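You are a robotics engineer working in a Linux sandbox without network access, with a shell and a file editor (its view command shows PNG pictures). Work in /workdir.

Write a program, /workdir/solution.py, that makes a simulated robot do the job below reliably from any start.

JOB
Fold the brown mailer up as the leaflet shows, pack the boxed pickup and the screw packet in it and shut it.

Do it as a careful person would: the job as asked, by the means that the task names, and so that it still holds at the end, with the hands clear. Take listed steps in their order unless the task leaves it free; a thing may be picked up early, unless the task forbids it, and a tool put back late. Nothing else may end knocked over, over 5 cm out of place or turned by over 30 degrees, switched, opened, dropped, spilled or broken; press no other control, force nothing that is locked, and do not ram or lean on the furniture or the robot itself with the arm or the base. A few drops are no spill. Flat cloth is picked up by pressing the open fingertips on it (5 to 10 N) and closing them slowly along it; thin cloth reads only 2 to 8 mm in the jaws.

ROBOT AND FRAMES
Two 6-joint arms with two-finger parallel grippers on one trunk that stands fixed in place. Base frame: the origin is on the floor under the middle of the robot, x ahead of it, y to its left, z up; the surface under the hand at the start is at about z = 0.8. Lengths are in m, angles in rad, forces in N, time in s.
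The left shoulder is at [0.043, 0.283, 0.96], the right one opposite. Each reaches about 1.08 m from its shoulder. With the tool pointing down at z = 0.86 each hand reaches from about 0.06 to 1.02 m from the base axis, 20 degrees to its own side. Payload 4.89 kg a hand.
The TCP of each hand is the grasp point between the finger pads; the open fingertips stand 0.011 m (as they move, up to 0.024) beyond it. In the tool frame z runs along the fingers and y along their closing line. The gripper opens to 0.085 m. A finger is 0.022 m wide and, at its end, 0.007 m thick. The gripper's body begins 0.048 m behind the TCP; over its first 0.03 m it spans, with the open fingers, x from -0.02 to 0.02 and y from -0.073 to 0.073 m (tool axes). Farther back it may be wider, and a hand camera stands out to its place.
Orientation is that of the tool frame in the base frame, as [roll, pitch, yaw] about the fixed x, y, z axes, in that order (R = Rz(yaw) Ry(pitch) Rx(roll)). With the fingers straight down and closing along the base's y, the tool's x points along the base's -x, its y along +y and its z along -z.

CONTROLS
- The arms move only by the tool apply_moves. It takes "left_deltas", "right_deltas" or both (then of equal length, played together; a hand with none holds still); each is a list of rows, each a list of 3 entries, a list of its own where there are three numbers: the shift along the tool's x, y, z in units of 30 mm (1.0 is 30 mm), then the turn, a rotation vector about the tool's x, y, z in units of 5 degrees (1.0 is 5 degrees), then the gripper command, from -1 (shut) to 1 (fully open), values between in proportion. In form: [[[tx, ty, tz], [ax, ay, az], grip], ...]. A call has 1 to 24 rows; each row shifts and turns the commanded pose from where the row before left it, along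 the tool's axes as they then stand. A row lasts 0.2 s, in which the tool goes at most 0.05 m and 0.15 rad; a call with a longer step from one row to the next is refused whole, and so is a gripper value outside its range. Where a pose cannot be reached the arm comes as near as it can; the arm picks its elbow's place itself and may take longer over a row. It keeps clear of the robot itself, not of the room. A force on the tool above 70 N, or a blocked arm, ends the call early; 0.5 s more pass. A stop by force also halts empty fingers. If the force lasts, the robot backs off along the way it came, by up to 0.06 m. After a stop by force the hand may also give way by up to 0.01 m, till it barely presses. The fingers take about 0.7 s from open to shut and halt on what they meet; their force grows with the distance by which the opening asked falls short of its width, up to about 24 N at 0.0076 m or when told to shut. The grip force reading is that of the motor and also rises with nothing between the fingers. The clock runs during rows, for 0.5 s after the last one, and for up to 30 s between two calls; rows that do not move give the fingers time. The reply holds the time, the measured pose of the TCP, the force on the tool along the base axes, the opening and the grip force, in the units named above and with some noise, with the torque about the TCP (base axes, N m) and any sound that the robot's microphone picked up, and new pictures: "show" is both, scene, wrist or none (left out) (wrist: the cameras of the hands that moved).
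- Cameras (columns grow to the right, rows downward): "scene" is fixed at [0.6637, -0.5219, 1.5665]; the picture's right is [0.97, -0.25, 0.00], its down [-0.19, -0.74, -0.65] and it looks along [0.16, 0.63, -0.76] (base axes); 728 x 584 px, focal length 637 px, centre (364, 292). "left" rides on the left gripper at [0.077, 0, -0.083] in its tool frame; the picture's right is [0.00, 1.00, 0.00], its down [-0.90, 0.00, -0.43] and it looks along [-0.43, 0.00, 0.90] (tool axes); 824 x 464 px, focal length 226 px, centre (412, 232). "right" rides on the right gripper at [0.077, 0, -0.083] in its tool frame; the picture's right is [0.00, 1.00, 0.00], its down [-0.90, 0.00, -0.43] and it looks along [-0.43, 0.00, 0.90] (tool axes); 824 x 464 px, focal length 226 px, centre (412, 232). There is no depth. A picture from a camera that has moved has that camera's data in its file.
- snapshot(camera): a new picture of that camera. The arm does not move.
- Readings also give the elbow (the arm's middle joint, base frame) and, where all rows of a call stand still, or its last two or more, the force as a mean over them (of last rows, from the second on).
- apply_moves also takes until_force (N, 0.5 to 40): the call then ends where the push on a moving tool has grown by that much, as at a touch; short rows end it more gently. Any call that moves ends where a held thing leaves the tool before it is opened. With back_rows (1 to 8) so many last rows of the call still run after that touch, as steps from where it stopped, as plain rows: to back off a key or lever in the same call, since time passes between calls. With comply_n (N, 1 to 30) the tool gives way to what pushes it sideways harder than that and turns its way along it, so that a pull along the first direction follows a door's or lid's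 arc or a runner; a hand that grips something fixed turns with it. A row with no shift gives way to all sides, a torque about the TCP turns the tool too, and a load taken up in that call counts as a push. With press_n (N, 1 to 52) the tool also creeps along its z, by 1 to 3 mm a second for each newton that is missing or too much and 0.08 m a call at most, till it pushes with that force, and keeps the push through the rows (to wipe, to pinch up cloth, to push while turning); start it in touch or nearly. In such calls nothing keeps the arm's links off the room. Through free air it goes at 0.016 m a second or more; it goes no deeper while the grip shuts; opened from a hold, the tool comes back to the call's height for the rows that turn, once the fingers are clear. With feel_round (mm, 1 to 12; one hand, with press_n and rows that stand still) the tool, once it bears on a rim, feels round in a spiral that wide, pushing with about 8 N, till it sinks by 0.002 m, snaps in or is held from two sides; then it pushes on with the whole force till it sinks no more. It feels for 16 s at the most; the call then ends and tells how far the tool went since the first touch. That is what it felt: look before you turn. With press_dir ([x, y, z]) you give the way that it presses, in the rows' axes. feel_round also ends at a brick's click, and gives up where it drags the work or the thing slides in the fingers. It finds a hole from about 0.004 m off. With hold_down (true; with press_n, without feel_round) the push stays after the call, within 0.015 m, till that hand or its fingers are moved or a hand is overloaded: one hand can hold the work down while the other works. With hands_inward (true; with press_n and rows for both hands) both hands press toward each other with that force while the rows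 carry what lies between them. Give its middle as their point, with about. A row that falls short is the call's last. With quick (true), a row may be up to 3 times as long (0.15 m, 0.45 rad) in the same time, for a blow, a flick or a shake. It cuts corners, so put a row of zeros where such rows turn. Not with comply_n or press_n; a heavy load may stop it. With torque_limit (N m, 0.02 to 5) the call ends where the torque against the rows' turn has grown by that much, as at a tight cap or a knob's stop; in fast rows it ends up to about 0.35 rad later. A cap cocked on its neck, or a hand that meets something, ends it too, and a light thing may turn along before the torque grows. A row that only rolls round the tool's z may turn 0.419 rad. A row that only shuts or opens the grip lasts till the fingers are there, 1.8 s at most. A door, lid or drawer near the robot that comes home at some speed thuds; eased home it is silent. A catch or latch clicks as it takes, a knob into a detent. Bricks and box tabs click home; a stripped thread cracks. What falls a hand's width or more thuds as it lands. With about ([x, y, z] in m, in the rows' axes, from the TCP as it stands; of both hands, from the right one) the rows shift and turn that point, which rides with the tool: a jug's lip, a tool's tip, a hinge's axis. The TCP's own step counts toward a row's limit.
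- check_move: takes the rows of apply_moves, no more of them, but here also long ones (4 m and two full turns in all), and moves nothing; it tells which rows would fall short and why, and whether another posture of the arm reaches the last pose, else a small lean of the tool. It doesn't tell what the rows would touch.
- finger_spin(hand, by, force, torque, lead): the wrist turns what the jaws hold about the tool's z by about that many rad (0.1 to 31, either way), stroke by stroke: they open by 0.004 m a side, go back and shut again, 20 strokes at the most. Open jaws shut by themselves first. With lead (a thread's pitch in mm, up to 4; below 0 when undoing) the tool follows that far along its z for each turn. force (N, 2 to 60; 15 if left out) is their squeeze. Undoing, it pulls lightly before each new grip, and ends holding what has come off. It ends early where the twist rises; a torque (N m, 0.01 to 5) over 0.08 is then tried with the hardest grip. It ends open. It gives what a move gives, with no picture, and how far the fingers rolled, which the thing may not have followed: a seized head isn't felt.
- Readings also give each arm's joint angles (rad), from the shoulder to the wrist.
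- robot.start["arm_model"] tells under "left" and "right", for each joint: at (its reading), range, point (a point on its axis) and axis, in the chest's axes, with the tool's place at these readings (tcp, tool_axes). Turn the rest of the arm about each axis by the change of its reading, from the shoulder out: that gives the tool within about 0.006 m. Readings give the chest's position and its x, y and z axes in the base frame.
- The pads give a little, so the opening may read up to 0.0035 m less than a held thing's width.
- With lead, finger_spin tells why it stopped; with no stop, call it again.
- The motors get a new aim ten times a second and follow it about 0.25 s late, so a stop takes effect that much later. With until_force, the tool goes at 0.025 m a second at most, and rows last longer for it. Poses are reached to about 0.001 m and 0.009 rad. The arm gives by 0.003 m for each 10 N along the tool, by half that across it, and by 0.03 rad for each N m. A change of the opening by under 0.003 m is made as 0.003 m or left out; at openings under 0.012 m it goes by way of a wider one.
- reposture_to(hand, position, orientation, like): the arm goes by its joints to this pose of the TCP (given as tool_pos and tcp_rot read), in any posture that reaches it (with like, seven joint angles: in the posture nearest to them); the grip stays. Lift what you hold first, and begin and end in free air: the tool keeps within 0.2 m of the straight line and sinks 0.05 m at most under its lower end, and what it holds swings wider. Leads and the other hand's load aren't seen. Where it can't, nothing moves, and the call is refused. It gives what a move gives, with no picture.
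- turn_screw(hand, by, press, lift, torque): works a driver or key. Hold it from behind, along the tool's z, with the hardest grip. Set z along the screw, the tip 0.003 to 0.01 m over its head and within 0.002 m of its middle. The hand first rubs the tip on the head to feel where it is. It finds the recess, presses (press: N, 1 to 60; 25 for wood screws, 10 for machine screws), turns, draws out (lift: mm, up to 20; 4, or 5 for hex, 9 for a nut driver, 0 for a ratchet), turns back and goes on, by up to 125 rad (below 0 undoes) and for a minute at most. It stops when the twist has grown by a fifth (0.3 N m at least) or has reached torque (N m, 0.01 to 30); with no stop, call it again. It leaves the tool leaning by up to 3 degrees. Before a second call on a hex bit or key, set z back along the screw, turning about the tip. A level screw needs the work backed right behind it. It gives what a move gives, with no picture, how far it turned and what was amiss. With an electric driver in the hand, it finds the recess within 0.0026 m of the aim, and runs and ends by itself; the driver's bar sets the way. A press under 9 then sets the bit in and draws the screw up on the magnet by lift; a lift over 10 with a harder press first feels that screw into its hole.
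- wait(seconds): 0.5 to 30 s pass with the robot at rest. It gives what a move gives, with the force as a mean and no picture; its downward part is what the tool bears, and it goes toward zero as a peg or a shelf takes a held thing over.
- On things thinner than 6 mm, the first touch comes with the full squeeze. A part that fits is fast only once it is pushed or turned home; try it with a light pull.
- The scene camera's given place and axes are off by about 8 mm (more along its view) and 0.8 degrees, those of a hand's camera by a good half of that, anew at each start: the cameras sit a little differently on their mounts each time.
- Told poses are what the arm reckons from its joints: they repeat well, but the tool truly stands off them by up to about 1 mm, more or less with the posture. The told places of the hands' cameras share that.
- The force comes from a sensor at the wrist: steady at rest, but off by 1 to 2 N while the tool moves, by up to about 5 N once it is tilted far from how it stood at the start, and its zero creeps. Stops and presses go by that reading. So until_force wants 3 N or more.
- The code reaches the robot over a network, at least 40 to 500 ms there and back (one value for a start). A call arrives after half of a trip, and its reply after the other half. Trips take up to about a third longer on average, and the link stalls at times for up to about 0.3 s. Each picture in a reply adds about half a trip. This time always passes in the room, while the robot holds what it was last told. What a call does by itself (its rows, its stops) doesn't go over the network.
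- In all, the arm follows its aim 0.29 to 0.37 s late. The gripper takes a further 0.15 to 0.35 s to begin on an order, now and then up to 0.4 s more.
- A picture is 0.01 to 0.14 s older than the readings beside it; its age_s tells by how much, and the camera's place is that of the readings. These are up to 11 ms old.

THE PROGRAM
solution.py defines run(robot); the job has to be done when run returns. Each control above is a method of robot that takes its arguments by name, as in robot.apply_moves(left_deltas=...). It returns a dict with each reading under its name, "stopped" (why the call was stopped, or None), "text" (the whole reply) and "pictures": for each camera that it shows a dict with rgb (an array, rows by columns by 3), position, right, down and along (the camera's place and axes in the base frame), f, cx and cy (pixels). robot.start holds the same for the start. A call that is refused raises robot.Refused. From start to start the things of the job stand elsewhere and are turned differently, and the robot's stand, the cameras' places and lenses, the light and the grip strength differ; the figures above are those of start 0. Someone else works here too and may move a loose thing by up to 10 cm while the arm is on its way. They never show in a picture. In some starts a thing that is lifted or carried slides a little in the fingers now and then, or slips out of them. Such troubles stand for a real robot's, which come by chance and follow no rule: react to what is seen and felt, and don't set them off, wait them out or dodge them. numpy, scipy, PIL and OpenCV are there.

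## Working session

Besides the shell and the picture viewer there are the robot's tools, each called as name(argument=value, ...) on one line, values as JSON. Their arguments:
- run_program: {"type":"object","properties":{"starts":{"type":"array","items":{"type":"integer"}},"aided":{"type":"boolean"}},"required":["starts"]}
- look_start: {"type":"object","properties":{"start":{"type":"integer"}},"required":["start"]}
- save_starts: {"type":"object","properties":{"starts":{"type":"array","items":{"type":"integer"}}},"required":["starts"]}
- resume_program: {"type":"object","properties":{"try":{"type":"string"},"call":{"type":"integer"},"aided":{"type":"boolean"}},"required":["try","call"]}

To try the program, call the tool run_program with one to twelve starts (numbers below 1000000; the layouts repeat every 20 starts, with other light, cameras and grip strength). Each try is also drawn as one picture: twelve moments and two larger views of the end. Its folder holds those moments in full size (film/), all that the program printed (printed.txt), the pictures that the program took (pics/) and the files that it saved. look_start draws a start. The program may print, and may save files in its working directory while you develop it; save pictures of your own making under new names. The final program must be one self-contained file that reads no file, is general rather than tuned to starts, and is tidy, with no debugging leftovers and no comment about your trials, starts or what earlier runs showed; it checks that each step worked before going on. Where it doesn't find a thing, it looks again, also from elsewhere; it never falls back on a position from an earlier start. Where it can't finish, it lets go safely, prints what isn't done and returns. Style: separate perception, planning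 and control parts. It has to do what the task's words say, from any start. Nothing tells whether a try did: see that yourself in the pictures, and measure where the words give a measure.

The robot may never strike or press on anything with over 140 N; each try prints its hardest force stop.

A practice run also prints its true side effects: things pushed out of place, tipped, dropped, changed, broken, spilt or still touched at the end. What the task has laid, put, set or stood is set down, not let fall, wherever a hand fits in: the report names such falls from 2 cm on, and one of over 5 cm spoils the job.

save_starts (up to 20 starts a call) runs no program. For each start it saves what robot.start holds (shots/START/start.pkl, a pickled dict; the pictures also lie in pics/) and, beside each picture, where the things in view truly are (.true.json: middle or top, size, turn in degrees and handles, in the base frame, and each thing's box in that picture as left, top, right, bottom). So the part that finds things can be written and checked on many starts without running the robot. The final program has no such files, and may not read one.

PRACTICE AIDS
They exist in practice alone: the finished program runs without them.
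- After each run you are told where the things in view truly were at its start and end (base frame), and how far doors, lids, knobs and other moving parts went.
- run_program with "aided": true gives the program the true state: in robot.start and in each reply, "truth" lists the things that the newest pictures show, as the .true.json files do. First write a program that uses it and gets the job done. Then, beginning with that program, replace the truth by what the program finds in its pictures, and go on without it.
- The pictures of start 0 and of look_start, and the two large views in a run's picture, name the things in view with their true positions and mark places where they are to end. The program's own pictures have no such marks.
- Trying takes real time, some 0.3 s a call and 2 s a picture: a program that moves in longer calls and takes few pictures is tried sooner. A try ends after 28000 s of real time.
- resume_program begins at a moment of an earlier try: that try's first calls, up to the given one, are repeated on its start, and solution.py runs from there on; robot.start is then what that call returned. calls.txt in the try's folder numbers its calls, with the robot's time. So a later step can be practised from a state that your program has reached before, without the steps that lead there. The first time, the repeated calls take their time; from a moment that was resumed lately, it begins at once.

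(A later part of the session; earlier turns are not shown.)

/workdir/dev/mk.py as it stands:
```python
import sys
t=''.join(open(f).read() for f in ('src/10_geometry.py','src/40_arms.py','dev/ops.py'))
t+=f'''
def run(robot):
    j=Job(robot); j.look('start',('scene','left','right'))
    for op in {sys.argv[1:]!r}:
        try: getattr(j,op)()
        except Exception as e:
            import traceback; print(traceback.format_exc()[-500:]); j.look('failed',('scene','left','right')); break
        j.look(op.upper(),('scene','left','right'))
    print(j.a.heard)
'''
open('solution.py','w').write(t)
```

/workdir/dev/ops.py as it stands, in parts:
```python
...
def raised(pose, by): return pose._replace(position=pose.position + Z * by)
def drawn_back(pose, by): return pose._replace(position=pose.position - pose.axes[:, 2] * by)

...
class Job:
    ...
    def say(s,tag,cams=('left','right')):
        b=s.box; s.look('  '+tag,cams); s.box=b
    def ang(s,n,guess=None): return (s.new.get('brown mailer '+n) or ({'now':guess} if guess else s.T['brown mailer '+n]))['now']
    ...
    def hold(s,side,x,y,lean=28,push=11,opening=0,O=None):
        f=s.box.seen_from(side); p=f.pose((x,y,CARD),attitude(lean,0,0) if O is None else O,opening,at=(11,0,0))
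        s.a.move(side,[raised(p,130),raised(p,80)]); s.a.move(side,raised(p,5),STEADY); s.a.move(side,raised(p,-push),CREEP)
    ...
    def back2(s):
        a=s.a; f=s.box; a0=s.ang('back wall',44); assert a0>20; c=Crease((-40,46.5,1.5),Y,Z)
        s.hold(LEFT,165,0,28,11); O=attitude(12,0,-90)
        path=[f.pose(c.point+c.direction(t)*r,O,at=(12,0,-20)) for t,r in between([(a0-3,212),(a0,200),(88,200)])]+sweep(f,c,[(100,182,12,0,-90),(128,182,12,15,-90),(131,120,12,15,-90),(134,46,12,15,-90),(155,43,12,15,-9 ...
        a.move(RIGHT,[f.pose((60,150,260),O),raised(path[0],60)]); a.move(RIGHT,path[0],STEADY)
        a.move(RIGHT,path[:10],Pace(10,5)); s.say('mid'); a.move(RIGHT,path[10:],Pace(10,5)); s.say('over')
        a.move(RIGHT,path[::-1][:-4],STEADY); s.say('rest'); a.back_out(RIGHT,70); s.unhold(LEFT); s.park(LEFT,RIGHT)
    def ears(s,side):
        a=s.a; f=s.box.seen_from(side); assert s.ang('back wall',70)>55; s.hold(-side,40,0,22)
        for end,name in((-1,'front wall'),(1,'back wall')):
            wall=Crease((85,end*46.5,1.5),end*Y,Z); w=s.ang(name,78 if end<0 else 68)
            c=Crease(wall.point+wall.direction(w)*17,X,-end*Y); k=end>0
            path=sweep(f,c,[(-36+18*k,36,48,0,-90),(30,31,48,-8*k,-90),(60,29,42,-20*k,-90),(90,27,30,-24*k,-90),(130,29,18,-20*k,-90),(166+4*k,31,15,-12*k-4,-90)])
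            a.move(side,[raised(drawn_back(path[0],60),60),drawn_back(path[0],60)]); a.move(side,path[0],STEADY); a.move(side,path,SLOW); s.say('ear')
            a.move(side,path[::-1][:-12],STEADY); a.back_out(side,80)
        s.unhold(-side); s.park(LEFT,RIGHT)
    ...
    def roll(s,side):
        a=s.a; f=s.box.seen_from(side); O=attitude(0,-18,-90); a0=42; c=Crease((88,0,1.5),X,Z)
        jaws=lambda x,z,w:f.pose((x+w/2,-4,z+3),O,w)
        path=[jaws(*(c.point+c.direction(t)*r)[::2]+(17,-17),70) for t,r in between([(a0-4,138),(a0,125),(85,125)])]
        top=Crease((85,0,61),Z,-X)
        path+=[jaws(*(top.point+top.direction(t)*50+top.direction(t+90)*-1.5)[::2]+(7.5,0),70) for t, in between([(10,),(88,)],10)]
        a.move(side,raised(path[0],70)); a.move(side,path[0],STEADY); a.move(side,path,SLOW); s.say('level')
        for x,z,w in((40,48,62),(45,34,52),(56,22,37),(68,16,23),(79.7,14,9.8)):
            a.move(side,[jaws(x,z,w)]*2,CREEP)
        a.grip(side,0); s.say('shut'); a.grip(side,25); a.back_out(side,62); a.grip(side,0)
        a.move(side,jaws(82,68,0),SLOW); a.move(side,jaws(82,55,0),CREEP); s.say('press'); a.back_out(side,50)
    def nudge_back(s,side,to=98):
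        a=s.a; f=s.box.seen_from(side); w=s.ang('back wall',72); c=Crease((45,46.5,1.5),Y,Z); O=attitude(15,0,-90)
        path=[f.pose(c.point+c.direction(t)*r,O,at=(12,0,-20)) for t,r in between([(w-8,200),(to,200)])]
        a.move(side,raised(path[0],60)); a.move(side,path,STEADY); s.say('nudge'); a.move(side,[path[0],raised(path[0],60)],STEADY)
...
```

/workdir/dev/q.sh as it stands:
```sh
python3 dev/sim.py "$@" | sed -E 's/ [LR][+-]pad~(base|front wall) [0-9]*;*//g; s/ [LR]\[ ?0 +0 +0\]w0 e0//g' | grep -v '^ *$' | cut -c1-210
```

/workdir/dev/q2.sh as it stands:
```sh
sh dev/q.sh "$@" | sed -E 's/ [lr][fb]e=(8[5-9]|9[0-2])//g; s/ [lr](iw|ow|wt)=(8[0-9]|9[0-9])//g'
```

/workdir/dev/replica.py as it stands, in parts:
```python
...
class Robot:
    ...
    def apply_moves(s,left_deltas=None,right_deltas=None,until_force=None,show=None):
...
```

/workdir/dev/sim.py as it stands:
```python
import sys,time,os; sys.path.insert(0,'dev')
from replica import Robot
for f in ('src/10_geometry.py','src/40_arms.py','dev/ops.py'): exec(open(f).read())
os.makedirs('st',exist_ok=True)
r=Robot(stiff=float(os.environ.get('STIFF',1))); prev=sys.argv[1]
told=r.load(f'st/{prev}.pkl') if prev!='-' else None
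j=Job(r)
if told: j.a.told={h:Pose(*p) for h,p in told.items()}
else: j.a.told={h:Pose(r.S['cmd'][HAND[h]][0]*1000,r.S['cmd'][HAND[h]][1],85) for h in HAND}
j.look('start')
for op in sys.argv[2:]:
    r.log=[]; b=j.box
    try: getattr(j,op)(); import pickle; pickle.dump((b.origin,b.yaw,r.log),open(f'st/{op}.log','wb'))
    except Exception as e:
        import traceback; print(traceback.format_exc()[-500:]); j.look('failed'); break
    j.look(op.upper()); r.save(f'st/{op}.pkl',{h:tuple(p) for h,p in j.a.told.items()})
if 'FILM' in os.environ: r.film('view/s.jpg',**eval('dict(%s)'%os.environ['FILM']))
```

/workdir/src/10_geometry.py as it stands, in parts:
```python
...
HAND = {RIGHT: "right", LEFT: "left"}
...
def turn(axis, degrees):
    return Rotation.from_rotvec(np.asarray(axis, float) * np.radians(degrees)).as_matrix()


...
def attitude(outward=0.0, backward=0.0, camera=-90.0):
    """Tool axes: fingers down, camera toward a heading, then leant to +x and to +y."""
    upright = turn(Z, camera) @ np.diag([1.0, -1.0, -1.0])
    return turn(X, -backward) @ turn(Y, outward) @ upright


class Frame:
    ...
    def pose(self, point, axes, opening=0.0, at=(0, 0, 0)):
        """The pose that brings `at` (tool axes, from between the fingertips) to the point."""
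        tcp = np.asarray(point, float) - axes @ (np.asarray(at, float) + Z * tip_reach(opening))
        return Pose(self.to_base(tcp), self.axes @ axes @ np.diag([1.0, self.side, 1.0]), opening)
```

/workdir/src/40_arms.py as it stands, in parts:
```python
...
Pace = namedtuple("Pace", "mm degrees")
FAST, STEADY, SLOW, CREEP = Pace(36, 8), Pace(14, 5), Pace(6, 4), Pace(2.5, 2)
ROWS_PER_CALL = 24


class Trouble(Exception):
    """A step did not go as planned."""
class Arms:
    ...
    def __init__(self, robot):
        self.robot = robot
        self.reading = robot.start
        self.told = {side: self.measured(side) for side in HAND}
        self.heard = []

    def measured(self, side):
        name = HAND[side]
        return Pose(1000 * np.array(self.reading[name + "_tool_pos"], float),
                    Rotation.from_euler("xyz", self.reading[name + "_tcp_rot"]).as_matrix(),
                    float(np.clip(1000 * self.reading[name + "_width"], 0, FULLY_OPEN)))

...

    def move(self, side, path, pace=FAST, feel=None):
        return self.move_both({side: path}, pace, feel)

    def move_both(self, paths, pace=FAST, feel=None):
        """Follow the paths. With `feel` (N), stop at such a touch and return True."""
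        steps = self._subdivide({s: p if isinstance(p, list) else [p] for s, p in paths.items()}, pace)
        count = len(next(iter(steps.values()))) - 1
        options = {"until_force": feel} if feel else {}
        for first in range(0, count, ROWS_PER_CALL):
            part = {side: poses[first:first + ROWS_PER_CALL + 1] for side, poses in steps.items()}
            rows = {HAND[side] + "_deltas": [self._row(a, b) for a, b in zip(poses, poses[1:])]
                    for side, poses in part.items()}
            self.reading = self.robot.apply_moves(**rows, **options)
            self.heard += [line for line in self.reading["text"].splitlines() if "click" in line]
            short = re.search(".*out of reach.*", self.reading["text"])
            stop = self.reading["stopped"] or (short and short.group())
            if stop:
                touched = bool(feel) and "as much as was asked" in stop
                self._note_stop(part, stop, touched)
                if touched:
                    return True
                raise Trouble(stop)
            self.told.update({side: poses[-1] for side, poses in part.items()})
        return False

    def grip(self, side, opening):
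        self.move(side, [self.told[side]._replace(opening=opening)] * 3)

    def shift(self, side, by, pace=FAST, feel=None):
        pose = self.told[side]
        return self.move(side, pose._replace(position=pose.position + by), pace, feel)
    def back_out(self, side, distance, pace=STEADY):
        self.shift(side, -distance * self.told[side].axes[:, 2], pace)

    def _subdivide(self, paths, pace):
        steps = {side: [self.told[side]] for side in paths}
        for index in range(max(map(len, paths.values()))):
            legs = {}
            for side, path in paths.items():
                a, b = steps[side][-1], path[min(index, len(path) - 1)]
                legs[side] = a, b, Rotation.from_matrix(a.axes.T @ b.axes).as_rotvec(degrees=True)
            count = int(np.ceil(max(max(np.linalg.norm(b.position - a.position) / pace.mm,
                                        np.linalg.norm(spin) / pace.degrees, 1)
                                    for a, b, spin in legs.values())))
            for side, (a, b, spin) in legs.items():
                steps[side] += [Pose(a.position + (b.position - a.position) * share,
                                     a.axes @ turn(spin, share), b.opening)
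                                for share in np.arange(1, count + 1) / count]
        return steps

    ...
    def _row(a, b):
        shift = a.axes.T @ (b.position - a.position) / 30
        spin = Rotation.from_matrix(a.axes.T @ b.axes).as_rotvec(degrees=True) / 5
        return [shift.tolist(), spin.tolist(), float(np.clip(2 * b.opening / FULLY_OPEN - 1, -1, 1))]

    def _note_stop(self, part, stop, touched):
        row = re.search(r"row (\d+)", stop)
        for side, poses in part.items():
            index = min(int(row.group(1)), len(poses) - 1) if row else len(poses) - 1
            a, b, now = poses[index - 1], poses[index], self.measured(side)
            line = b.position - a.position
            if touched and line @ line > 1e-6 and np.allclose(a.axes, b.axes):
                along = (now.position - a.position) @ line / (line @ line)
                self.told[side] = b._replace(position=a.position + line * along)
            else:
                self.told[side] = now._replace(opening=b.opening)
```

```bash
cd /workdir && sed -i 's/(155,43,12,15,-90)/(151,43,12,15,-90)/; s/(-36+18\*k,36,48,0,-90)/(-40,36,48,0,-90)/' dev/ops.py && sh dev/q2.sh back1 back2 carry earsR earsL sideR sideL 2>&1 | tail -62 | cut -c1-170
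```

```text
start #2 ([434, 2, 802], -86, 0) bw=35 fw=77 lfe=-11 rfe=-11
  mid #12 ([434, 1, 802], -86, 0) bw=76 fw=77 lfe=-11 l=8 rfe=-11 tf=3 L[ 1  0 40]w0 e11 R[0 1 0]w0 e0
       L+pad~left inner wall 23; L-pad~left inner wall 24; R+pad~tuck flap 1; R-pad~tuck flap 1
  over #17 ([432, 0, 802], -86, 0) bw=141 fw=77 lbe=-20 lfe=-11 rbe=-20 rfe=-11 L[ 0  0 40]w0 e11 R[-2 10 26]w0 e8
       L+pad~left inner wall 23; L-pad~left inner wall 23; R+pad~tuck flap 1; R-pad~back wall 28; R-pad~lid 8; R-pad~tuck flap 2
  rest #22 ([430, 0, 802], -87, 0) bw=65 fw=77 lbe=-11 lfe=-11 rbe=-11 rfe=-11 L[ 0  0 40]w0 e11
       L+pad~left inner wall 23; L-pad~left inner wall 23; R+pad~tuck flap 0; R-pad~back wall 26; R-pad~lid 7; R-pad~tuck flap 2
BACK2 #28 ([430, -1, 802], -87, 0) bw=65 fw=77 lbe=-11 lfe=-11 rbe=-11 rfe=-11
       L+pad~left inner wall 21; L-pad~left inner wall 22
CARRY #39 ([529, -30, 802], -92, 0) bw=65 fw=77 lbe=-11 lfe=-11 rbe=-11 rfe=-11 L[0 0 0]w23 e0
  ear #49 ([530, -29, 802], -92, 0) bw=65 fw=71 lbe=-11 lfe=-11 rbe=-11 rfe=164 L[-1  0 39]w0 e11 R[0 1 2]w0 e0
       L-coupler~front wall 1; R+follower~right front ear 5; R+pad~right front ear 5
  ear #58 ([531, -29, 802], -91, 0) bw=58 fw=77 lbe=-9 lfe=-11 rbe=160 rfe=82 L[-1  1 39]w0 e11 R[ 1 -1  2]w0 e1
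       L+coupler~lid 1; R+coupler~right lid wing 8; R+follower~right back ear 3; R+follower~right front ear 1; R+pad~right back ear 4; R+pad~right front ear 3
EARSR #66 ([531, -29, 802], -91, 0) bw=65 fw=77 lbe=-11 lfe=-11 rbe=80 rfe=82
       R+follower~right back ear 1; R+pad~right back ear 2
  ear #76 ([532, -30, 802], -91, 0) bw=65 fw=71 lbe=-11 lfe=164 rbe=80 rfe=82 L[0 2 2]w0 e0 R[ 1  0 39]w0 e11
       L-follower~left front ear 5; L-pad~left front ear 4; R+coupler~front wall 1;
  ear #85 ([532, -31, 802], -92, 0) bw=57 fw=77 lbe=159 lfe=82 rbe=80 rfe=82 L[ 0 -1  2]w0 e1 R[ 1  1 39]w0 e11
       L-coupler~left lid wing 6; L-follower~left back ear 4; L-follower~left front ear 2; L-pad~left back ear 4; L-pad~left front ear 3; R-coupler~lid 1;
EARSL #93 ([533, -30, 802], -92, 0) bw=65 fw=77 lbe=79 lfe=82 rbe=80 rfe=82
       L-follower~left back ear 1; L-pad~left back ear 3;
  held #99 ([533, -30, 802], -92, 0) bw=65 fw=77 lbe=79 lfe=82 rbe=80 rfe=82 L[0 0 0]w3 e0
  lifted #103 ([533, -30, 833], -92, 7) bw=65 fw=57 lbe=79 lfe=82 rbe=80 rfe=82 L[ 0  0 -1]w3 e0
  down #109 ([533, -30, 802], -92, 0) bw=65 fw=88 lbe=79 lfe=82 rbe=80 rfe=82 riw=6 row=13 rwt=7 L[-1 -1  1]w3 e1 R[ 1  0 -1]w0 e0
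       R+pad~right inner wall 1; R-pad~right inner wall 1
  up #114 ([533, -30, 802], -92, 0) bw=65 fw=88 lbe=79 lfe=82 riw=6 rwt=7 L[ 0 -1  1]w3 e1 R[1 0 0]w0 e0
       R-pad~right inner wall 1
  nudge #122 ([533, -30, 803], -92, 2) bw=92 fw=90 lbe=79 lfe=82 l=7 row=36 tf=2 L[ 0 -1  0]w3 e0 R[0 1 1]w0 e0
       R-pad~right inner wall 1; R-pad~tuck flap 1
  level #131 ([533, -30, 802], -92, 0) bw=65 fw=89 lbe=79 lfe=82 riw=23 rwt=49 L[-1 -1 -1]w3 e0 R[0 0 2]w67 e1
       R+follower~right inner wall 2; R+pad~right inner wall 4; R-pad~tuck flap 1
  shut #140 ([533, -30, 802], -92, 0) bw=65 fw=89 lbe=79 lfe=82 riw=61 rwt=100 L[ 3 -2  2]w3 e1 R[-3  0 13]w21 e3
       R+follower~right inner wall 1; R+pad~right inner wall 38; R-pad~right outer wall 34
  press #148 ([533, -30, 802], -92, 0) bw=65 fw=88 lbe=79 lfe=82 rbe=84 rfe=94 riw=56 row=52 rwt=64 L[ 1 -1 -3]w3 e0 R[-2  0 27]w0 e8
       R+pad~right inner wall 36; R-pad~right outer wall 33; R-pad~right wall top 1
SIDER #155 ([534, -30, 802], -92, 0) bw=65 fw=77 lbe=79 lfe=82 rbe=80 rfe=82 riw=26 row=40 rwt=49 L[0 0 0]w23 e0
       R+pad~right inner wall 17
  held #161 ([547, -27, 802], -88, 0) bw=65 fw=75 lbe=79 lfe=82 rbe=80 riw=26 row=40 rwt=49 L[0 0 0]w23 e0 R[0 0 1]w3 e0
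       R+link~front wall 1; R+pad~right front ear 28; R-coupler~right inner wall 1; R-follower~right inner wall 1; R-pad~right front ear 27
  nudge #166 ([544, -25, 806], -86, 4) bw=92 fw=79 lbe=79 lfe=82 l=4 riw=24 rlw=-2 row=37 rwt=45 R[ 2 -1  1]w3 e0
       L-pad~tuck flap 1; R+link~front wall 1; R+pad~right front ear 28; R-coupler~right inner wall 2; R-pad~right front ear 31
  lifted #172 ([522, -20, 810], -72, 4) bw=64 fw=68 lbe=79 lfe=82 rbe=80 rfe=69 riw=26 row=41 rwt=49 R[0 0 0]w3 e0
       L-pad~tuck flap 1; R+link~front wall 4; R+pad~right front ear 36; R-coupler~right inner wall 1; R-pad~right front ear 39
  down #178 ([518, -16, 803], -71, 0) bw=66 fw=75 lbe=79 lfe=82 rbe=80 rfe=71 riw=26 row=41 rwt=49 R[-2  0  3]w4 e1
       R+pad~right front ear 30; R-pad~right front ear 30
  up #183 ([520, -18, 803], -75, 0) bw=66 fw=79 lbe=79 lfe=82 rbe=80 rfe=73 riw=26 row=40 rwt=49 R[ 1 -1  3]w3 e1
       R+link~front wall 10; R+pad~right front ear 28; R-pad~right front ear 32
  level #192 ([552, -30, 802], -92, 0) bw=65 fw=73 lbe=79 lfe=82 rbe=80 riw=26 row=40 rwt=49 L[0 0 0]w69 e0 R[0 0 0]w3 e0
       R+link~front wall 7; R+pad~right front ear 35; R-coupler~right inner wall 2; R-pad~right front ear 37
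  shut #201 ([552, -30, 802], -92, 0) bw=65 fw=73 lbe=79 rbe=80 riw=26 row=41 rwt=49 L[-1  0  0]w3 e0 R[1 0 0]w3 e0
       L+pad~left front ear 29; L-pad~left front ear 28; R+pad~right front ear 30; R-coupler~right inner wall 0; R-pad~right front ear 32
  press #209 ([553, -30, 802], -92, 0) bw=65 fw=73 lbe=79 lfe=82 rbe=80 riw=26 row=40 rwt=49 L[0 1 6]w0 e2 R[ 0  0 -1]w3 e0
       L+pad~left front ear 18; L-pad~left front ear 17; R+pad~right front ear 36; R-pad~right front ear 35
SIDEL #216 ([553, -30, 802], -92, 0) bw=65 fw=77 lbe=79 lfe=82 rbe=80 rfe=82 riw=26 row=40 rwt=49 R[0 0 0]w23 e0
       R+link~front wall 1; R+pad~right front ear 37; R-coupler~right inner wall 1; R-pad~right front ear 34
```

```bash
cd /workdir && sed -i 's/for x,z,w in((40,48,62),(45,34,52),(56,22,37),(68,16,23),(79.7,14,9.8)):/for x,z,w in((40,48,62),(45,32,52),(53,16,40),(59,7,32),(68,9,22),(79.7,14,9.8)):/' dev/ops.py && sh dev/q2.sh earsL sideR 2>&1 | tail -8 | cut -c1-170
```

```text
  level #40 ([533, -30, 802], -92, 0) bw=65 fw=89 lbe=79 lfe=82 riw=23 rwt=49 L[ 0 -1  0]w3 e0 R[0 0 2]w67 e1
       R+follower~right inner wall 2; R+pad~right inner wall 4; R-pad~tuck flap 1
  shut #50 ([533, -30, 804], -92, 1) bw=65 fw=89 lbe=79 lfe=82 L[2 0 5]w3 e1 R[-2  0 -6]w17 e1
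       R+follower~right inner wall 1; R+pad~right inner wall 32; R-link~right outer wall 6; R-pad~right outer wall 34
  press #58 ([532, -30, 802], -92, 0) bw=66 fw=89 lbe=79 lfe=82 L[-1 -2  0]w3 e0 R[ 0 -1 26]w0 e7
       R+pad~right inner wall 31; R+pad~right wall top 5; R-pad~right outer wall 27; R-pad~right wall top 22
SIDER #65 ([532, -30, 802], -93, 0) bw=66 fw=88 lbe=79 lfe=82 L[0 0 0]w23 e0
       R-pad~right wall top 16
```

```bash
cd /workdir && sed -i 's/(59,7,32),(68,9,22),(79.7,14,9.8)/(59,8,32),(68,10,22),(79.7,15,9.8)/' dev/ops.py && sh dev/q.sh earsL sideR sideL 2>&1 | sed -E 's/ [lr][fb]e=[789][0-9]//g' | tail -24 | cut -c1-170; python3 dev/mk.py P back1 back2 carry earsR earsL sideR
```

```text
  shut #50 ([534, -30, 804], -92, 1) bw=65 fw=89 riw=99 row=89 rwt=82 L[1 1 4]w3 e1 R[-1 -2 -5]w17 e1
       R+follower~right inner wall 1; R+pad~right inner wall 32; R-link~right outer wall 7; R-pad~right outer wall 33
  press #58 ([532, -30, 802], -92, 0) bw=66 fw=89 riw=87 row=89 rwt=92 L[ 0 -2 -1]w3 e0 R[ 0 -2 26]w0 e7
       R+pad~right inner wall 31; R+pad~right wall top 5; R-pad~right outer wall 30; R-pad~right wall top 23
SIDER #65 ([532, -30, 802], -92, 0) bw=66 fw=88 riw=92 row=89 rwt=87 L[0 0 0]w23 e0
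       R-pad~right wall top 16
  held #71 ([532, -29, 802], -92, 0) bw=65 fw=85 riw=94 row=89 rwt=87 L[0 0 0]w23 e0 R[2 0 3]w9 e0
       R+pad~right inner wall 30; R-pad~right outer wall 31
  nudge #76 ([532, -29, 803], -92, 1) bw=74 fw=80 l=29 riw=97 row=89 rwt=84 tf=4 L[1 2 0]w0 e0 R[-2 -2  3]w9 e1
       L+pad~tuck flap 3; L-pad~tuck flap 2; R+pad~right inner wall 28; R-pad~right outer wall 29
  lifted #82 ([528, -32, 822], -92, 11) bw=70 fw=79 l=8 riw=95 row=89 rwt=86 R[1 0 0]w9 e0
       L+pad~tuck flap 2; L-pad~tuck flap 1; R+pad~right inner wall 30; R-pad~right outer wall 30
  down #88 ([530, -29, 805], -92, 2) bw=66 fw=80 liw=6 low=11 lwt=7 l=8 riw=93 row=90 rwt=88 L[-1  0  0]w0 e0 R[ 2  0 -1]w9 e0
       L-pad~left inner wall 1; R+pad~right inner wall 32; R-pad~right outer wall 32
  up #93 ([530, -29, 804], -92, 2) bw=65 fw=79 liw=6 low=84 lwt=7 l=8 riw=98 row=89 rwt=82 L[-1  0  0]w0 e0 R[2 0 0]w9 e0
       L+pad~left inner wall 1; L-pad~left inner wall 2; R+pad~right inner wall 31; R-pad~right outer wall 30
  level #102 ([532, -30, 802], -92, 0) bw=65 fw=78 liw=16 low=90 lwt=74 l=8 riw=99 row=89 rwt=82 L[-1  0  2]w69 e1 R[ 2  0 -1]w9 e0
       L+pad~left inner wall 1; L-follower~left inner wall 6; L-pad~left inner wall 2; R+pad~right inner wall 29; R-pad~right outer wall 31
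  shut #112 ([531, -30, 805], -93, 2) bw=66 fw=79 liw=101 low=89 lwt=80 l=8 riw=97 row=90 rwt=84 L[-7 -1 -1]w9 e1 R[7 1 1]w9 e1
       L+link~left outer wall 4; L+pad~left outer wall 33; L-pad~left inner wall 33; R+pad~right inner wall 29; R-pad~right outer wall 33
  press #120 ([531, -30, 802], -92, 0) bw=66 fw=79 liw=88 low=89 lwt=91 l=8 riw=95 row=89 rwt=85 L[ 2 -2 27]w0 e8 R[-3 -2 -1]w9 e0
       L+pad~left outer wall 27; L+pad~left wall top 27; L-pad~left inner wall 22; R+pad~right inner wall 30; R-pad~right outer wall 32
SIDEL #127 ([531, -30, 802], -92, 0) bw=66 fw=79 liw=97 low=89 lwt=82 l=8 riw=93 row=89 rwt=86 R[0 0 0]w23 e0
       L+pad~left wall top 17; R+pad~right inner wall 26; R-pad~right outer wall 26
```

resume_program(try="011", call=62, aided=true)

```text
refused: try: one of 011_start13, 012_start13, 013_start13, 014_start13, 015_start13, 016_start13, 017_start13, 018_start13, 019_start13, 020_start13, 021_start13, 022_start13
```

resume_program(try="011_start13", call=62, aided=true)

```text
start 13: the program ran to its end; ended at 449 s after 163 calls; force stops 0; side effects: order box front is still touched; order box right inner is still touched; picture: runs/023_start13/film.png
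truly, at the start (base frame, m): brown mailer middle [0.629, -0.102, 0.801], turned -83.0 degrees; boxed pickup middle [0.871, 0.053, 0.809], turned -164.0 degrees; brown mailer inside top [0.633, -0.101, 0.803], turned -83.0 degrees; screw packet middle [0.763, -0.382, 0.808], turned -101.0 degrees; brown mailer right front ear middle [0.567, -0.215, 0.801], turned to -0.0 degrees (shut 90.0, open 0.0); brown mailer right inner wall middle [0.65, -0.283, 0.801], turned to -0.0 degrees (shut 90.0, open 0.0); brown mailer right wall top middle [0.647, -0.252, 0.801], turned to -0.0 degrees (shut 90.0, open 0.0); brown mailer right outer wall middle [0.643, -0.219, 0.801], turned to -0.0 degrees (shut 90.0, open 0.0); brown mailer front wall middle [0.554, -0.11, 0.801], turned to -0.0 degrees (shut 90.0, open 0.0); brown mailer right back ear middle [0.715, -0.197, 0.801], turned to 0.0 degrees (shut 90.0, open 0.0); felt polishing block middle [0.539, -0.557, 0.818], turned -104.0 degrees; brown mailer back wall middle [0.705, -0.093, 0.801], turned to -0.0 degrees (shut 90.0, open 0.0); brown mailer right lid wing middle [0.79, -0.182, 0.801], turned to 0.0 degrees (shut 90.0, open 0.0); brown mailer left front ear middle [0.543, -0.006, 0.801], turned to -0.0 degrees (shut 90.0, open 0.0); brown mailer left outer wall middle [0.616, 0.015, 0.801], turned to -0.0 degrees (shut 90.0, open 0.0); brown mailer lid middle [0.779, -0.084, 0.801], turned to -0.0 degrees (shut 90.0, open 0.0)
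truly, at the end (base frame, m): brown mailer middle [0.532, -0.032, 0.802], turned -92.0 degrees; boxed pickup middle [0.871, 0.053, 0.809], turned -164.0 degrees; brown mailer inside top [0.536, -0.032, 0.803], turned -92.0 degrees; screw packet middle [0.763, -0.382, 0.808], turned -101.0 degrees; brown mailer right inner wall middle [0.529, -0.113, 0.834], turned to 102.7 degrees (shut 90.0, open 0.0); brown mailer right outer wall middle [0.529, -0.12, 0.832], turned to 89.7 degrees (shut 90.0, open 0.0); brown mailer right front ear middle [0.502, -0.116, 0.83], turned to 89.4 degrees (shut 90.0, open 0.0); brown mailer right wall top middle [0.529, -0.116, 0.862], turned to 77.2 degrees (shut 90.0, open 0.0); brown mailer right back ear middle [0.566, -0.118, 0.835], turned to 89.3 degrees (shut 90.0, open 0.0); brown mailer front wall middle [0.485, -0.03, 0.831], turned to 89.0 degrees (shut 90.0, open 0.0); brown mailer left front ear middle [0.509, 0.056, 0.83], turned to 85.3 degrees (shut 90.0, open 0.0); brown mailer left back ear middle [0.572, 0.053, 0.835], turned to 86.6 degrees (shut 90.0, open 0.0); brown mailer left outer wall middle [0.537, 0.086, 0.802], turned to 0.9 degrees (shut 90.0, open 0.0); brown mailer right lid wing middle [0.609, -0.133, 0.9], turned to 0.2 degrees (shut 90.0, open 0.0); brown mailer back wall middle [0.589, -0.034, 0.83], turned to 70.6 degrees (shut 90.0, open 0.0); brown mailer left wall top middle [0.538, 0.119, 0.802], turned to 1.0 degrees (shut 90.0, open 0.0)
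truly, parts that move: brown mailer right front ear turns from 90 (shut) to 0 (open) degrees: -0 at the start, -1.7 to 161.4 on the way, 89.4 at the end; brown mailer right inner wall turns from 90 (shut) to 0 (open) degrees: -0 at the start, -0 to 103.2 on the way, 102.7 at the end; brown mailer right wall top turns from 90 (shut) to 0 (open) degrees: -0 at the start, -0 to 92.1 on the way, 77.2 at the end; brown mailer right outer wall turns from 90 (shut) to 0 (open) degrees: -0 at the start, -0 to 90.3 on the way, 89.7 at the end; brown mailer front wall turns from 90 (shut) to 0 (open) degrees: -0 at the start, -0 to 90.5 on the way, 89 at the end; brown mailer right back ear turns from 90 (shut) to 0 (open) degrees: 0 at the start, -6.4 to 159.3 on the way, 89.3 at the end; brown mailer back wall turns from 90 (shut) to 0 (open) degrees: -0 at the start, -0 to 140.7 on the way, 70.6 at the end; brown mailer right lid wing turns from 90 (shut) to 0 (open) degrees: 0 at the start, 0 to 0.2 on the way, 0.2 at the end
 0) bw=84 fw=81 lfe=-2 l=6 L[ 1 -6 29]w0 e10 R[0 0 1]w0 e2
  over #51 ([422, -41, 801], -101, 0) bw=141 fw=81 lbe=-6 lfe=-2 rbe=-6 L[ 1 -6 28]w0 e10 R[ 0  3 16]w0 e8
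  rest #55 ([422, -41, 802], -101, 0) bw=75 fw=81 lfe=-2 L[ 1 -6 29]w0 e10 R[0 0 0]w0 e2
BACK2 #61 ([422, -41, 802], -101, 0) lfe=-2 rfe=-2 L[0 0 0]w0 e1 R[1 0 1]w0 e1
CARRY #72 ([530, -31, 802], -92, 0) lfe=-2 rfe=-2 L[-1 -1  0]w25 e1 R[ 0 -1  0]w0 e1
  ear #81 ([531, -31, 801], -92, 0) bw=74 fw=73 lfe=-2 rfe=161 L[-1 -5 23]w0 e10 R[2 0 1]w0 e2
  ear #89 ([531, -31, 801], -92, 0) bw=64 fw=73 lfe=-2 rbe=159 rfe=84 L[-2 -3 23]w0 e10 R[ 1 -2  0]w0 e2
EARSR #97 ([531, -30, 801], -92, 0) lfe=-2 rbe=84 rfe=84 L[0 1 0]w0 e1 R[0 1 1]w0 e2
  ear #106 ([531, -31, 801], -92, 0) bw=63 fw=73 lfe=163 rbe=84 rfe=84 L[-2  0  1]w0 e1 R[ 0 -3 22]w0 e10
  ear #114 ([532, -31, 801], -92, 0) bw=62 fw=73 lbe=164 lfe=85 rbe=84 rfe=84 L[-2 -1  0]w0 e1 R[ 0 -3 22]w0 e11
EARSL #122 ([532, -31, 801], -92, 0) lbe=87 lfe=85 rbe=84 rfe=84 L[-1  0  0]w0 e1 R[ 1 -2  1]w0 e2
  held #127 ([531, -31, 802], -92, 0) bw=62 fw=78 lbe=87 lfe=85 rbe=84 rfe=84 L[-1  0  0]w3 e1 R[ 0 -1  0]w0 e2
  lifted #130 ([532, -31, 837], -92, 8) bw=62 fw=59 lbe=87 lfe=85 rbe=84 rfe=84 L[-1  0  0]w3 e1 R[ 0 -1  0]w0 e2
  down #135 ([532, -31, 802], -92, 0) bw=62 fw=89 lbe=87 lfe=85 rbe=84 rfe=84 riw=6 row=13 rwt=7 L[-1  0  1]w3 e1 R[ 1 -1  2]w0 e2
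  up #139 ([532, -31, 802], -92, 0) bw=62 fw=89 lbe=87 lfe=85 rbe=86 rfe=89 riw=6 row=83 rwt=7 L[-2  0  2]w3 e1 R[2 0 1]w0 e2
  nudge #146 ([532, -31, 803], -92, 2) bw=93 fw=90 lbe=87 lfe=85 l=5 rbe=87 rfe=85 L[-1 -1  0]w3 e1 R[1 0 0]w0 e2
  level #154 ([532, -31, 802], -92, 0) bw=73 fw=89 lbe=87 lfe=85 rbe=90 rfe=90 riw=12 row=90 rwt=75 L[1 0 2]w3 e1 R[1 0 1]w70 e2
   > 160 stopped in row 5 (right hand): the held thing left the tool; the commanded pose is now the measured one
                               ~~~~~~^^^^^^^
  File "solution.py", line 317, in roll
    a.move(side,[jaws(x,z,w)]*2,CREEP)
    ~~~~~~^^^^^^^^^^^^^^^^^^^^^^^^^^^^
  File "solution.py", line 100, in move
    return self.move_both({side: path}, pace, feel)
           ~~~~~~~~~~~~~~^^^^^^^^^^^^^^^^^^^^^^^^^^
  File "solution.py", line 120, in move_both
    raise Trouble(stop)
<run_path>.Trouble: stopped in row 5 (right hand): the held thing left the tool; the commanded pose is now the measured one

failed #163 ([532, -32, 802], -92, 0) bw=71 fw=89 lbe=87 lfe=85 rbe=89 rfe=89 riw=103 row=90 rwt=77 L[ 0 -1  5]w3 e1 R[-1  0 -1]w10 e0
[]
```

```bash
cd /workdir && head -9 runs/023_start13/printed.txt | cut -c1-150; python3 - <<'E'
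t=open('src/40_arms.py').read()
a=t.index('    def move(self'); b=t.index('    def grip(self')
t=t[:a]+'''    def move(self, side, path, pace=FAST, feel=None):
        return self.move_both({side: path}, pace, feel)

    def move_both(self, paths, pace=FAST, feel=None):
        """Follow the paths. With `feel` (N), stop at such a touch and return True."""
        steps = self._subdivide({s: p if isinstance(p, list) else [p] for s, p in paths.items()}, pace)
        count = len(next(iter(steps.values()))) - 1
        options = {"until_force": feel} if feel else {}
        for first in range(0, count, ROWS_PER_CALL):
            part = {side: poses[first:first + ROWS_PER_CALL + 1] for side, poses in steps.items()}
            rows = {HAND[side] + "_deltas": [self._row(a, b) for a, b in zip(poses, poses[1:])]
                    for side, poses in part.items()}
            self.reading = self.robot.apply_moves(**rows, **options)
            self.heard += [line for line in self.reading["text"].splitlines() if "click" in line]
            short = re.search(".*out of reach.*", self.reading["text"])
            stop = self.reading["stopped"] or (short and short.group())
            if not stop:
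                self.told.update({side: poses[-1] for side, poses in part.items()})
                continue
            done = first + self._note_stop(part, stop)
            if feel and TOUCH in stop:
                return True
            if LOST not in stop or self.carrying:
                raise Trouble(stop)
            # Card that slides out from between the fingers is no reason to halt a fold.
            return self.move_both({side: poses[min(done + 1, count):] for side, poses in steps.items()},
                                  pace, feel)
        return False

'''+t[b:]
t=t.replace('ROWS_PER_CALL = 24\n','ROWS_PER_CALL = 24\nTOUCH, LOST = "as much as was asked", "left the tool"\n').replace("        self.heard = []\n","        self.heard = []\n        self.carrying = False\n")
a=t.index('    def _note_stop')
t=t[:a]+'''    def _note_stop(self, part, stop):
        """Take up the pose from which the next call will start; return the row that stopped."""
        row = re.search(r"row (\\d+)", stop)
        for side, poses in part.items():
            index = min(int(row.group(1)), len(poses) - 1) if row else len(poses) - 1
            a, b, now = poses[index - 1], poses[index], self.measured(side)
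            line = b.position - a.position
            if TOUCH in stop and line @ line > 1e-6 and np.allclose(a.axes, b.axes):
                along = (now.position - a.position) @ line / (line @ line)
                self.told[side] = b._replace(position=a.position + line * along)
            else:
                self.told[side] = now._replace(opening=b.opening)
        return index
'''
open('src/40_arms.py','w').write(t)
E
sed -i 's/(151,43,12,15,-90)/(163,43,12,15,-90)/; s/(-40,36,48,0,-90)/(-42-12*k,36,48,0,-90)/' dev/ops.py; sh dev/q2.sh back1 back2 carry earsR 2>&1 | tail -12 | cut -c1-170
```

```text
start #3 ([393, -36, 802], -101, 0) fw=81 lfe=-2 rfe=-2 L[0 1 1]w0 e0 R[1 0 0]w0 e0
P #7 ([393, -36, 802], -101, 0) fw=81 lfe=-2 rfe=-2 L[0 0 0]w0 e1 R[0 0 1]w0 e1
  pinched #12 ([393, -36, 802], -101, 0) fw=81 lfe=-2 rfe=-2 L[-1  1  1]w3 e0 R[1 0 1]w0 e1
  tilted #16 ([422, -42, 820], -101, 12) fw=51 lfe=-2 rfe=-2 L[-1  2  1]w3 e0 R[1 0 1]w0 e1
  under #20 ([422, -42, 820], -101, 12) fw=51 lfe=-2 rfe=-2 L[-1  1  0]w3 e0 R[0 0 2]w0 e2
  down #25 ([422, -42, 810], -101, 10) fw=81 lfe=-2 rfe=-2 L[-1  0  0]w25 e0 R[0 0 2]w0 e2
  up #32 ([422, -41, 801], -101, 0) bw=89 fw=81 lfe=-2 l=10 rfe=-2 tf=2 L[-3  0 24]w0 e10 R[1 1 2]w0 e2
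BACK1 #39 ([422, -41, 801], -101, 0) lfe=-2 rfe=-2 L[0 0 0]w0 e1 R[ 1 -1  2]w0 e1
  mid #47 ([422, -41, 802], -101, 0) bw=84 fw=81 lfe=-2 l=6 L[ 1 -6 29]w0 e10 R[0 0 1]w0 e2
       L+pad~left inner wall 23; L-pad~left inner wall 23; R+pad~tuck flap 1; R-pad~back wall 34; R-pad~lid 8; R-pad~tuck flap 2
  rest #22 ([431, 0, 802], -87, 0) bw=80 fw=77 lbe=-40 lfe=-11 rbe=-40 rfe=-11 L[ 0  0 40]w0 e11
       L+pad~left inner wall 22; L-pad~left inner wall 22; R-pad~back wall 12; R-pad~lid 4; R-pad~tuck flap 2
BACK2 #28 ([431, -2, 802], -86, 0) bw=80 fw=77 lbe=-40 lfe=-11 rbe=-40 rfe=-11
       L+pad~left inner wall 21; L-pad~left inner wall 21
CARRY #39 ([529, -30, 802], -92, 0) bw=79 fw=77 lbe=-38 lfe=-11 rbe=-38 rfe=-11 L[0 0 0]w23 e0
  ear #49 ([530, -29, 802], -92, 0) bw=80 fw=71 lbe=-39 lfe=-11 rbe=-41 rfe=163 L[ 0 -2 14]w0 e11 R[ 1  2 -1]w0 e0
       L+coupler~lid 3; L-coupler~front wall 0; R+follower~right front ear 5; R+pad~right front ear 4
  ear #58 ([528, -28, 802], -94, 0) bw=82 fw=77 lbe=-40 lfe=-11 l=-8 rbe=-72 rfe=81 L[-2  0 24]w0 e11
       L+coupler~left lid wing 3; L+coupler~lid 4; L+driver~lid 5; R+follower~right front ear 2; R+pad~right back ear 65; R+pad~right front ear 3
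EARSR #66 ([530, -29, 802], -94, 0) bw=80 fw=77 lbe=-40 lfe=-11 rbe=-40 rfe=81
       L+coupler~left lid wing 3; L+coupler~lid 1; L+driver~lid 4;
```

```bash
cd /workdir && python3 - <<'E'
t=open('dev/ops.py').read()
t=t.replace("(-42-12*k,36,48,0,-90)","(-20,31,48,0,-90)").replace("s.hold(-side,40,0,22)","s.hold(-side,40,-7,22)")
t=t.replace("            a.move(side,[raised(drawn_back(path[0],60),60)","            path.insert(0,f.pose(c.point+(22,end*48,0),attitude(48,0,-90)))\n            a.move(side,[raised(drawn_back(path[0],60),60)")
open('dev/ops.py','w').write(t)
E
sh dev/q2.sh carry earsR earsL sideR sideL bend 2>&1 | sed -E 's/ [lr][fb]e=[789][0-9]//g' | grep -v -E "^  (held|lifted|down|up)" | cut -c1-170
```

```text
start #2 ([529, -30, 802], -92, 0) bw=79 fw=77 lbe=-38 lfe=-11 rbe=-38 rfe=-11 L[0 0 0]w23 e0
  ear #12 ([530, -29, 802], -92, 0) bw=80 fw=71 lbe=-40 lfe=-11 rbe=-40 rfe=163 L[-1  0 39]w0 e11 R[0 2 2]w0 e1
       L-coupler~front wall 2; R+follower~right front ear 4; R+pad~right front ear 4
  ear #21 ([529, -29, 802], -92, 0) bw=80 fw=77 lbe=-40 lfe=-11 rbe=168 L[-1  0 39]w0 e11 R[ 0 -2  2]w0 e1
       L+driver~lid 1; R+follower~right back ear 4; R+follower~right front ear 1; R+pad~right back ear 5; R+pad~right front ear 3
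EARSR #28 ([530, -30, 802], -92, 0) bw=79 fw=77 lbe=-40 lfe=-11
       R+follower~right back ear 1; R+pad~right back ear 4
  ear #38 ([530, -31, 802], -93, 0) bw=79 fw=71 lbe=-40 lfe=164 L[-1  1  2]w0 e0 R[ 1  0 40]w0 e11
       L-follower~left front ear 5; L-pad~left front ear 4; R+coupler~front wall 2;
  ear #47 ([530, -31, 802], -93, 0) bw=67 fw=77 lbe=159 L[ 0 -1  2]w0 e1 R[ 1  0 39]w0 e11
       L-follower~left back ear 3; L-follower~left front ear 1; L-pad~left back ear 5; L-pad~left front ear 3; R-driver~lid 1;
EARSL #54 ([530, -30, 802], -93, 0) bw=76 fw=77
       L-follower~left back ear 1; L-pad~left back ear 3;
       R+pad~right inner wall 1; R-pad~right inner wall 1
       R-pad~right inner wall 2
  nudge #83 ([531, -30, 803], -93, 2) bw=92 fw=90 l=7 row=36 tf=2 L[ 0 -1 -1]w3 e0
       R-pad~right inner wall 2; R-pad~tuck flap 2
  level #92 ([531, -30, 802], -93, 0) bw=75 fw=88 riw=23 rwt=49 L[ 0 -1  0]w3 e0 R[0 0 2]w67 e1
       R+follower~right inner wall 3; R+pad~right inner wall 4; R-pad~tuck flap 1
  shut #102 ([531, -30, 805], -93, 2) bw=75 fw=91 riw=115 rwt=66 L[-17  -5   3]w3 e1 R[18  5 -4]w17 e1
       R+follower~right inner wall 2; R+pad~right inner wall 39; R-link~right outer wall 6; R-pad~right outer wall 41
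  press #110 ([530, -30, 802], -93, 0) bw=75 fw=89 riw=76 row=36 rwt=49 L[ 0 -1 -2]w3 e0 R[-1 -3 28]w0 e8
       R+pad~right inner wall 37; R-pad~right inner wall 28; R-pad~right outer wall 29; R-pad~right wall top 2
SIDER #117 ([532, -30, 802], -93, 0) bw=76 fw=77 riw=56 row=41 rwt=40 L[0 0 0]w23 e0
       R+pad~right inner wall 1; R-pad~right inner wall 20
       R+link~front wall 4; R+pad~right front ear 28; R+pad~right inner wall 23; R-pad~right front ear 25; R-pad~right inner wall 28
  nudge #128 ([545, -25, 802], -89, 0) bw=92 fw=75 l=10 riw=74 row=28 rwt=52 tf=3 L[-1  1  0]w0 e0 R[ 1  0 12]w9 e4
       L+pad~tuck flap 2; L-pad~tuck flap 1; R+pad~right front ear 38; R+pad~right inner wall 8; R-pad~right front ear 39; R-pad~right inner wall 9
       L-pad~tuck flap 1; R+link~front wall 3; R+pad~right front ear 38; R+pad~right inner wall 8; R-pad~right front ear 44; R-pad~right inner wall 9
       R+link~front wall 4; R+pad~right front ear 30; R+pad~right inner wall 1; R-pad~right front ear 38; R-pad~right inner wall 2
       R+link~front wall 4; R+pad~right front ear 34; R-follower~right inner wall 3; R-pad~right front ear 35; R-pad~right inner wall 3
  level #154 ([545, -28, 802], -91, 0) bw=77 fw=83 rfe=69 riw=73 row=25 rwt=53 L[0 0 0]w69 e0 R[-1 -2 11]w7 e3
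       R+link~front wall 4; R+pad~right front ear 32; R-follower~right inner wall 2; R-pad~right front ear 31; R-pad~right inner wall 2
  shut #164 ([545, -29, 802], -91, 0) bw=77 fw=83 riw=73 row=26 rwt=53 L[-6  0 -2]w3 e1 R[ 1  0 12]w7 e4
       L+pad~left front ear 34; L-pad~left front ear 28; R+link~front wall 2; R+pad~right front ear 30; R-follower~right inner wall 4; R-pad~right front ear 35; R-pad~rig
  press #172 ([546, -28, 802], -92, 0) bw=77 fw=83 riw=73 row=26 rwt=53 R[ 4 -1 15]w7 e4
       L+pad~left front ear 20; L-pad~left front ear 15; R+pad~right front ear 29; R-follower~right inner wall 4; R-pad~right front ear 38; R-pad~right inner wall 2
SIDEL #179 ([546, -28, 802], -89, 0) bw=76 fw=77 riw=56 row=41 rwt=40 R[0 0 0]w23 e0
       R+link~front wall 7; R+pad~right front ear 29; R-follower~right inner wall 4; R-pad~right front ear 29; R-pad~right inner wall 3
  bend-20 #189 ([573, 3, 802], -103, 0) bw=70 fw=77 riw=67 row=15 rwt=49 R[1 0 2]w8 e1
       L+follower~tuck flap 0; R+pad~right back ear 2; R+pad~right inner wall 17; R-pad~right inner wall 27
  bend-45 #194 ([574, 4, 802], -103, 0) bw=48 fw=77 l=-4 riw=67 row=14 rwt=48 R[1 0 2]w8 e1
       L+coupler~tuck flap 1; R+pad~right inner wall 3; R-pad~right inner wall 5
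  bend-65 #200 ([580, 6, 802], -105, 0) bw=31 fw=77 l=-6 riw=66 row=12 rwt=46 L[0 0 1]w0 e0 R[0 0 1]w7 e0
       L+coupler~tuck flap 1; R+link~right inner wall 2; R+pad~right inner wall 3; R-pad~right inner wall 5
BEND #209 ([572, 6, 802], -102, 0) bw=76 fw=77 riw=56 row=41 rwt=40 L[0 0 0]w23 e0 R[0 0 0]w23 e0
       L+coupler~tuck flap 1; R+link~right inner wall 2; R+pad~right inner wall 1; R-pad~right inner wall 4
```

```bash
cd /workdir && python3 - <<'E'
t=open('src/40_arms.py').read()
t=t.replace("a.axes @ turn(spin, share), b.opening)","a.axes @ turn(spin, share),\n                                     a.opening + (b.opening - a.opening) * share)")
open('src/40_arms.py','w').write(t)
t=open('dev/ops.py').read()
a=t.index("        for x,z,w in((40,48,62)"); b=t.index("    def nudge_back")
t=t[:a]+'''        a.move(side,[jaws(*k) for k in((40,48,62),(45,32,52),(53,16,39),(59,8,32))],CREEP); s.say('low')
        a.move(side,[jaws(78,10,13)]*3,CREEP); s.say('near')
        a.move(side,[jaws(82.5,9,13)],Pace(1,1)); s.say('out'); a.move(side,[jaws(76.5,9,13)],Pace(1,1)); s.say('in')
        a.move(side,[jaws(72,9,25)]*3); s.say('open'); assert s.ang(HAND[side]+' outer wall')>80; a.back_out(side,66); a.grip(side,0)
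        a.move(side,jaws(82,68,0),SLOW); a.move(side,jaws(82,55,0),CREEP); s.say('press'); a.back_out(side,50)
'''+t[b:]
t=t.replace("a.move(side,raised(path[0],70)); a.move(side,path[0],STEADY); a.move(side,path,SLOW); s.say('level')","a.move(side,[raised(path[0],70)]*2); a.move(side,path[0],STEADY); a.move(side,path,SLOW); s.say('level')")
open('dev/ops.py','w').write(t)
E
sh dev/q.sh earsL sideR sideL 2>&1 | sed -E 's/ [lr][fb]e=[789][0-9]//g' | grep -v -E "^  (held|lifted|down|up)" | cut -c1-170
```

```text
start #2 ([530, -30, 802], -93, 0) bw=76 fw=77
       R+pad~right inner wall 1; R-pad~right inner wall 1
       R-pad~right inner wall 1
  nudge #31 ([531, -30, 803], -93, 2) bw=92 fw=90 l=7 row=36 tf=2 L[ 0 -1  0]w3 e0 R[0 1 1]w0 e0
       R-pad~right inner wall 2; R-pad~tuck flap 2
  level #40 ([530, -30, 802], -93, 0) bw=75 fw=89 riw=23 row=83 rwt=49 L[ 0 -1  1]w3 e0 R[0 0 2]w67 e1
       R+follower~right inner wall 3; R+pad~right inner wall 4; R-pad~tuck flap 1
  low #44 ([531, -30, 802], -93, 0) bw=76 fw=89 riw=57 row=88 rwt=84 L[ 1 -1  2]w3 e0 R[ 0 -1  5]w35 e1
       R+pad~right inner wall 4; R-link~right outer wall 4; R-pad~right outer wall 4
  near #48 ([531, -31, 802], -93, 0) bw=76 fw=88 riw=104 row=89 rwt=72 L[5 0 1]w3 e1 R[-5  0 -2]w19 e1
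       R+pad~right inner wall 17; R-link~right outer wall 4; R-pad~right outer wall 15
  out #52 ([531, -33, 802], -93, 0) bw=76 fw=88 riw=104 row=89 rwt=77 L[10  2  1]w3 e2 R[-10  -2  -1]w19 e2
       R+pad~right inner wall 14; R-pad~right outer wall 6
  in #56 ([531, -30, 802], -93, 0) bw=76 fw=88 riw=100 row=89 rwt=79 L[-2 -1  0]w3 e0 R[3 1 1]w18 e1
       R+pad~right inner wall 9; R-pad~right outer wall 5
  open #60 ([531, -30, 802], -93, 0) bw=76 fw=88 riw=101 row=89 rwt=79 L[0 0 0]w3 e0 R[0 0 0]w23 e0
  press #67 ([530, -31, 802], -93, 0) bw=77 fw=89 riw=89 row=89 rwt=90 L[-1 -1 -2]w3 e0 R[ 2 -3 28]w0 e7
       R-pad~right wall top 28
SIDER #74 ([530, -31, 802], -93, 0) bw=77 fw=88 riw=98 row=89 rwt=81 L[0 0 0]w23 e0
       R-pad~right wall top 18
       R+pad~right inner wall 33; R-pad~right outer wall 33
  nudge #85 ([530, -30, 802], -92, 0) bw=91 fw=80 l=7 riw=98 row=89 rwt=83 tf=2 L[0 1 0]w0 e0 R[-1  0  1]w9 e0
       L+pad~tuck flap 1; L-pad~tuck flap 1; R+pad~right inner wall 29; R-pad~right outer wall 30
       L+pad~tuck flap 1; R+pad~right inner wall 57; R-pad~right outer wall 53
       L-pad~left inner wall 1; R+link~front wall 1; R+pad~right inner wall 89; R-pad~right outer wall 83
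       L+pad~left inner wall 1; L-pad~left inner wall 2; R+link~front wall 3; R+pad~right inner wall 30; R-pad~right outer wall 30
  level #111 ([530, -30, 802], -92, 0) bw=79 fw=79 liw=17 low=90 lwt=46 riw=96 row=89 rwt=85 L[0 0 2]w67 e1 R[-1 -1  0]w9 e0
       L+pad~left inner wall 1; L-follower~left inner wall 6; L-pad~left inner wall 3; R+link~front wall 2; R+pad~right inner wall 34; R-pad~right outer wall 36
  low #115 ([530, -30, 802], -93, 0) bw=79 fw=79 liw=51 low=89 lwt=89 riw=97 row=89 rwt=84 L[-3  0  6]w35 e2 R[ 2 -1  3]w9 e1
       L+link~left outer wall 5; L+pad~left outer wall 7; L-follower~left inner wall 2; L-pad~left inner wall 4; R+pad~right inner wall 30; R-pad~right outer wall 29
  near #119 ([530, -30, 802], -93, 0) bw=79 fw=79 liw=101 low=89 lwt=73 riw=96 row=89 rwt=85 L[ 1  3 -2]w20 e0 R[-2 -2  4]w9 e1
       L+link~left outer wall 5; L+pad~left outer wall 17; L-pad~left inner wall 19; R+pad~right inner wall 34; R-pad~right outer wall 28
  out #123 ([532, -29, 807], -93, 3) bw=79 fw=79 liw=100 low=87 lwt=82 riw=96 row=88 rwt=86 L[6 2 1]w17 e1 R[-12  -1  -3]w9 e1
       L+pad~left outer wall 11; L-pad~left inner wall 18; R+pad~right inner wall 47; R-pad~right outer wall 38
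  in #127 ([528, -31, 811], -93, 1) bw=79 fw=79 liw=98 low=89 lwt=83 riw=95 row=89 rwt=86 L[-4  1  0]w16 e1 R[ 4 -1 -1]w9 e1
       L+pad~left outer wall 15; L-pad~left inner wall 38; R+pad~right inner wall 77; R-pad~right outer wall 57
  open #131 ([528, -30, 809], -93, 3) bw=79 fw=79 liw=97 low=89 lwt=82 riw=96 row=89 rwt=86 L[0 0 0]w23 e0 R[-1  0 -1]w9 e1
       R+pad~right inner wall 36; R-pad~right outer wall 37
  press #138 ([530, -32, 806], -93, 3) bw=79 fw=78 liw=88 low=89 lwt=91 riw=102 row=89 rwt=79 L[-1 -1 28]w0 e8 R[ -7   0 -10]w9 e1
       L+pad~left wall top 34; R+link~front wall 9; R+pad~right inner wall 78; R-pad~right outer wall 77
SIDEL #145 ([532, -32, 802], -94, 0) bw=79 fw=78 liw=96 low=89 lwt=83 riw=97 row=89 rwt=82 R[0 0 0]w23 e0
       L+pad~left wall top 14; R+pad~right inner wall 64; R-pad~right outer wall 59
```

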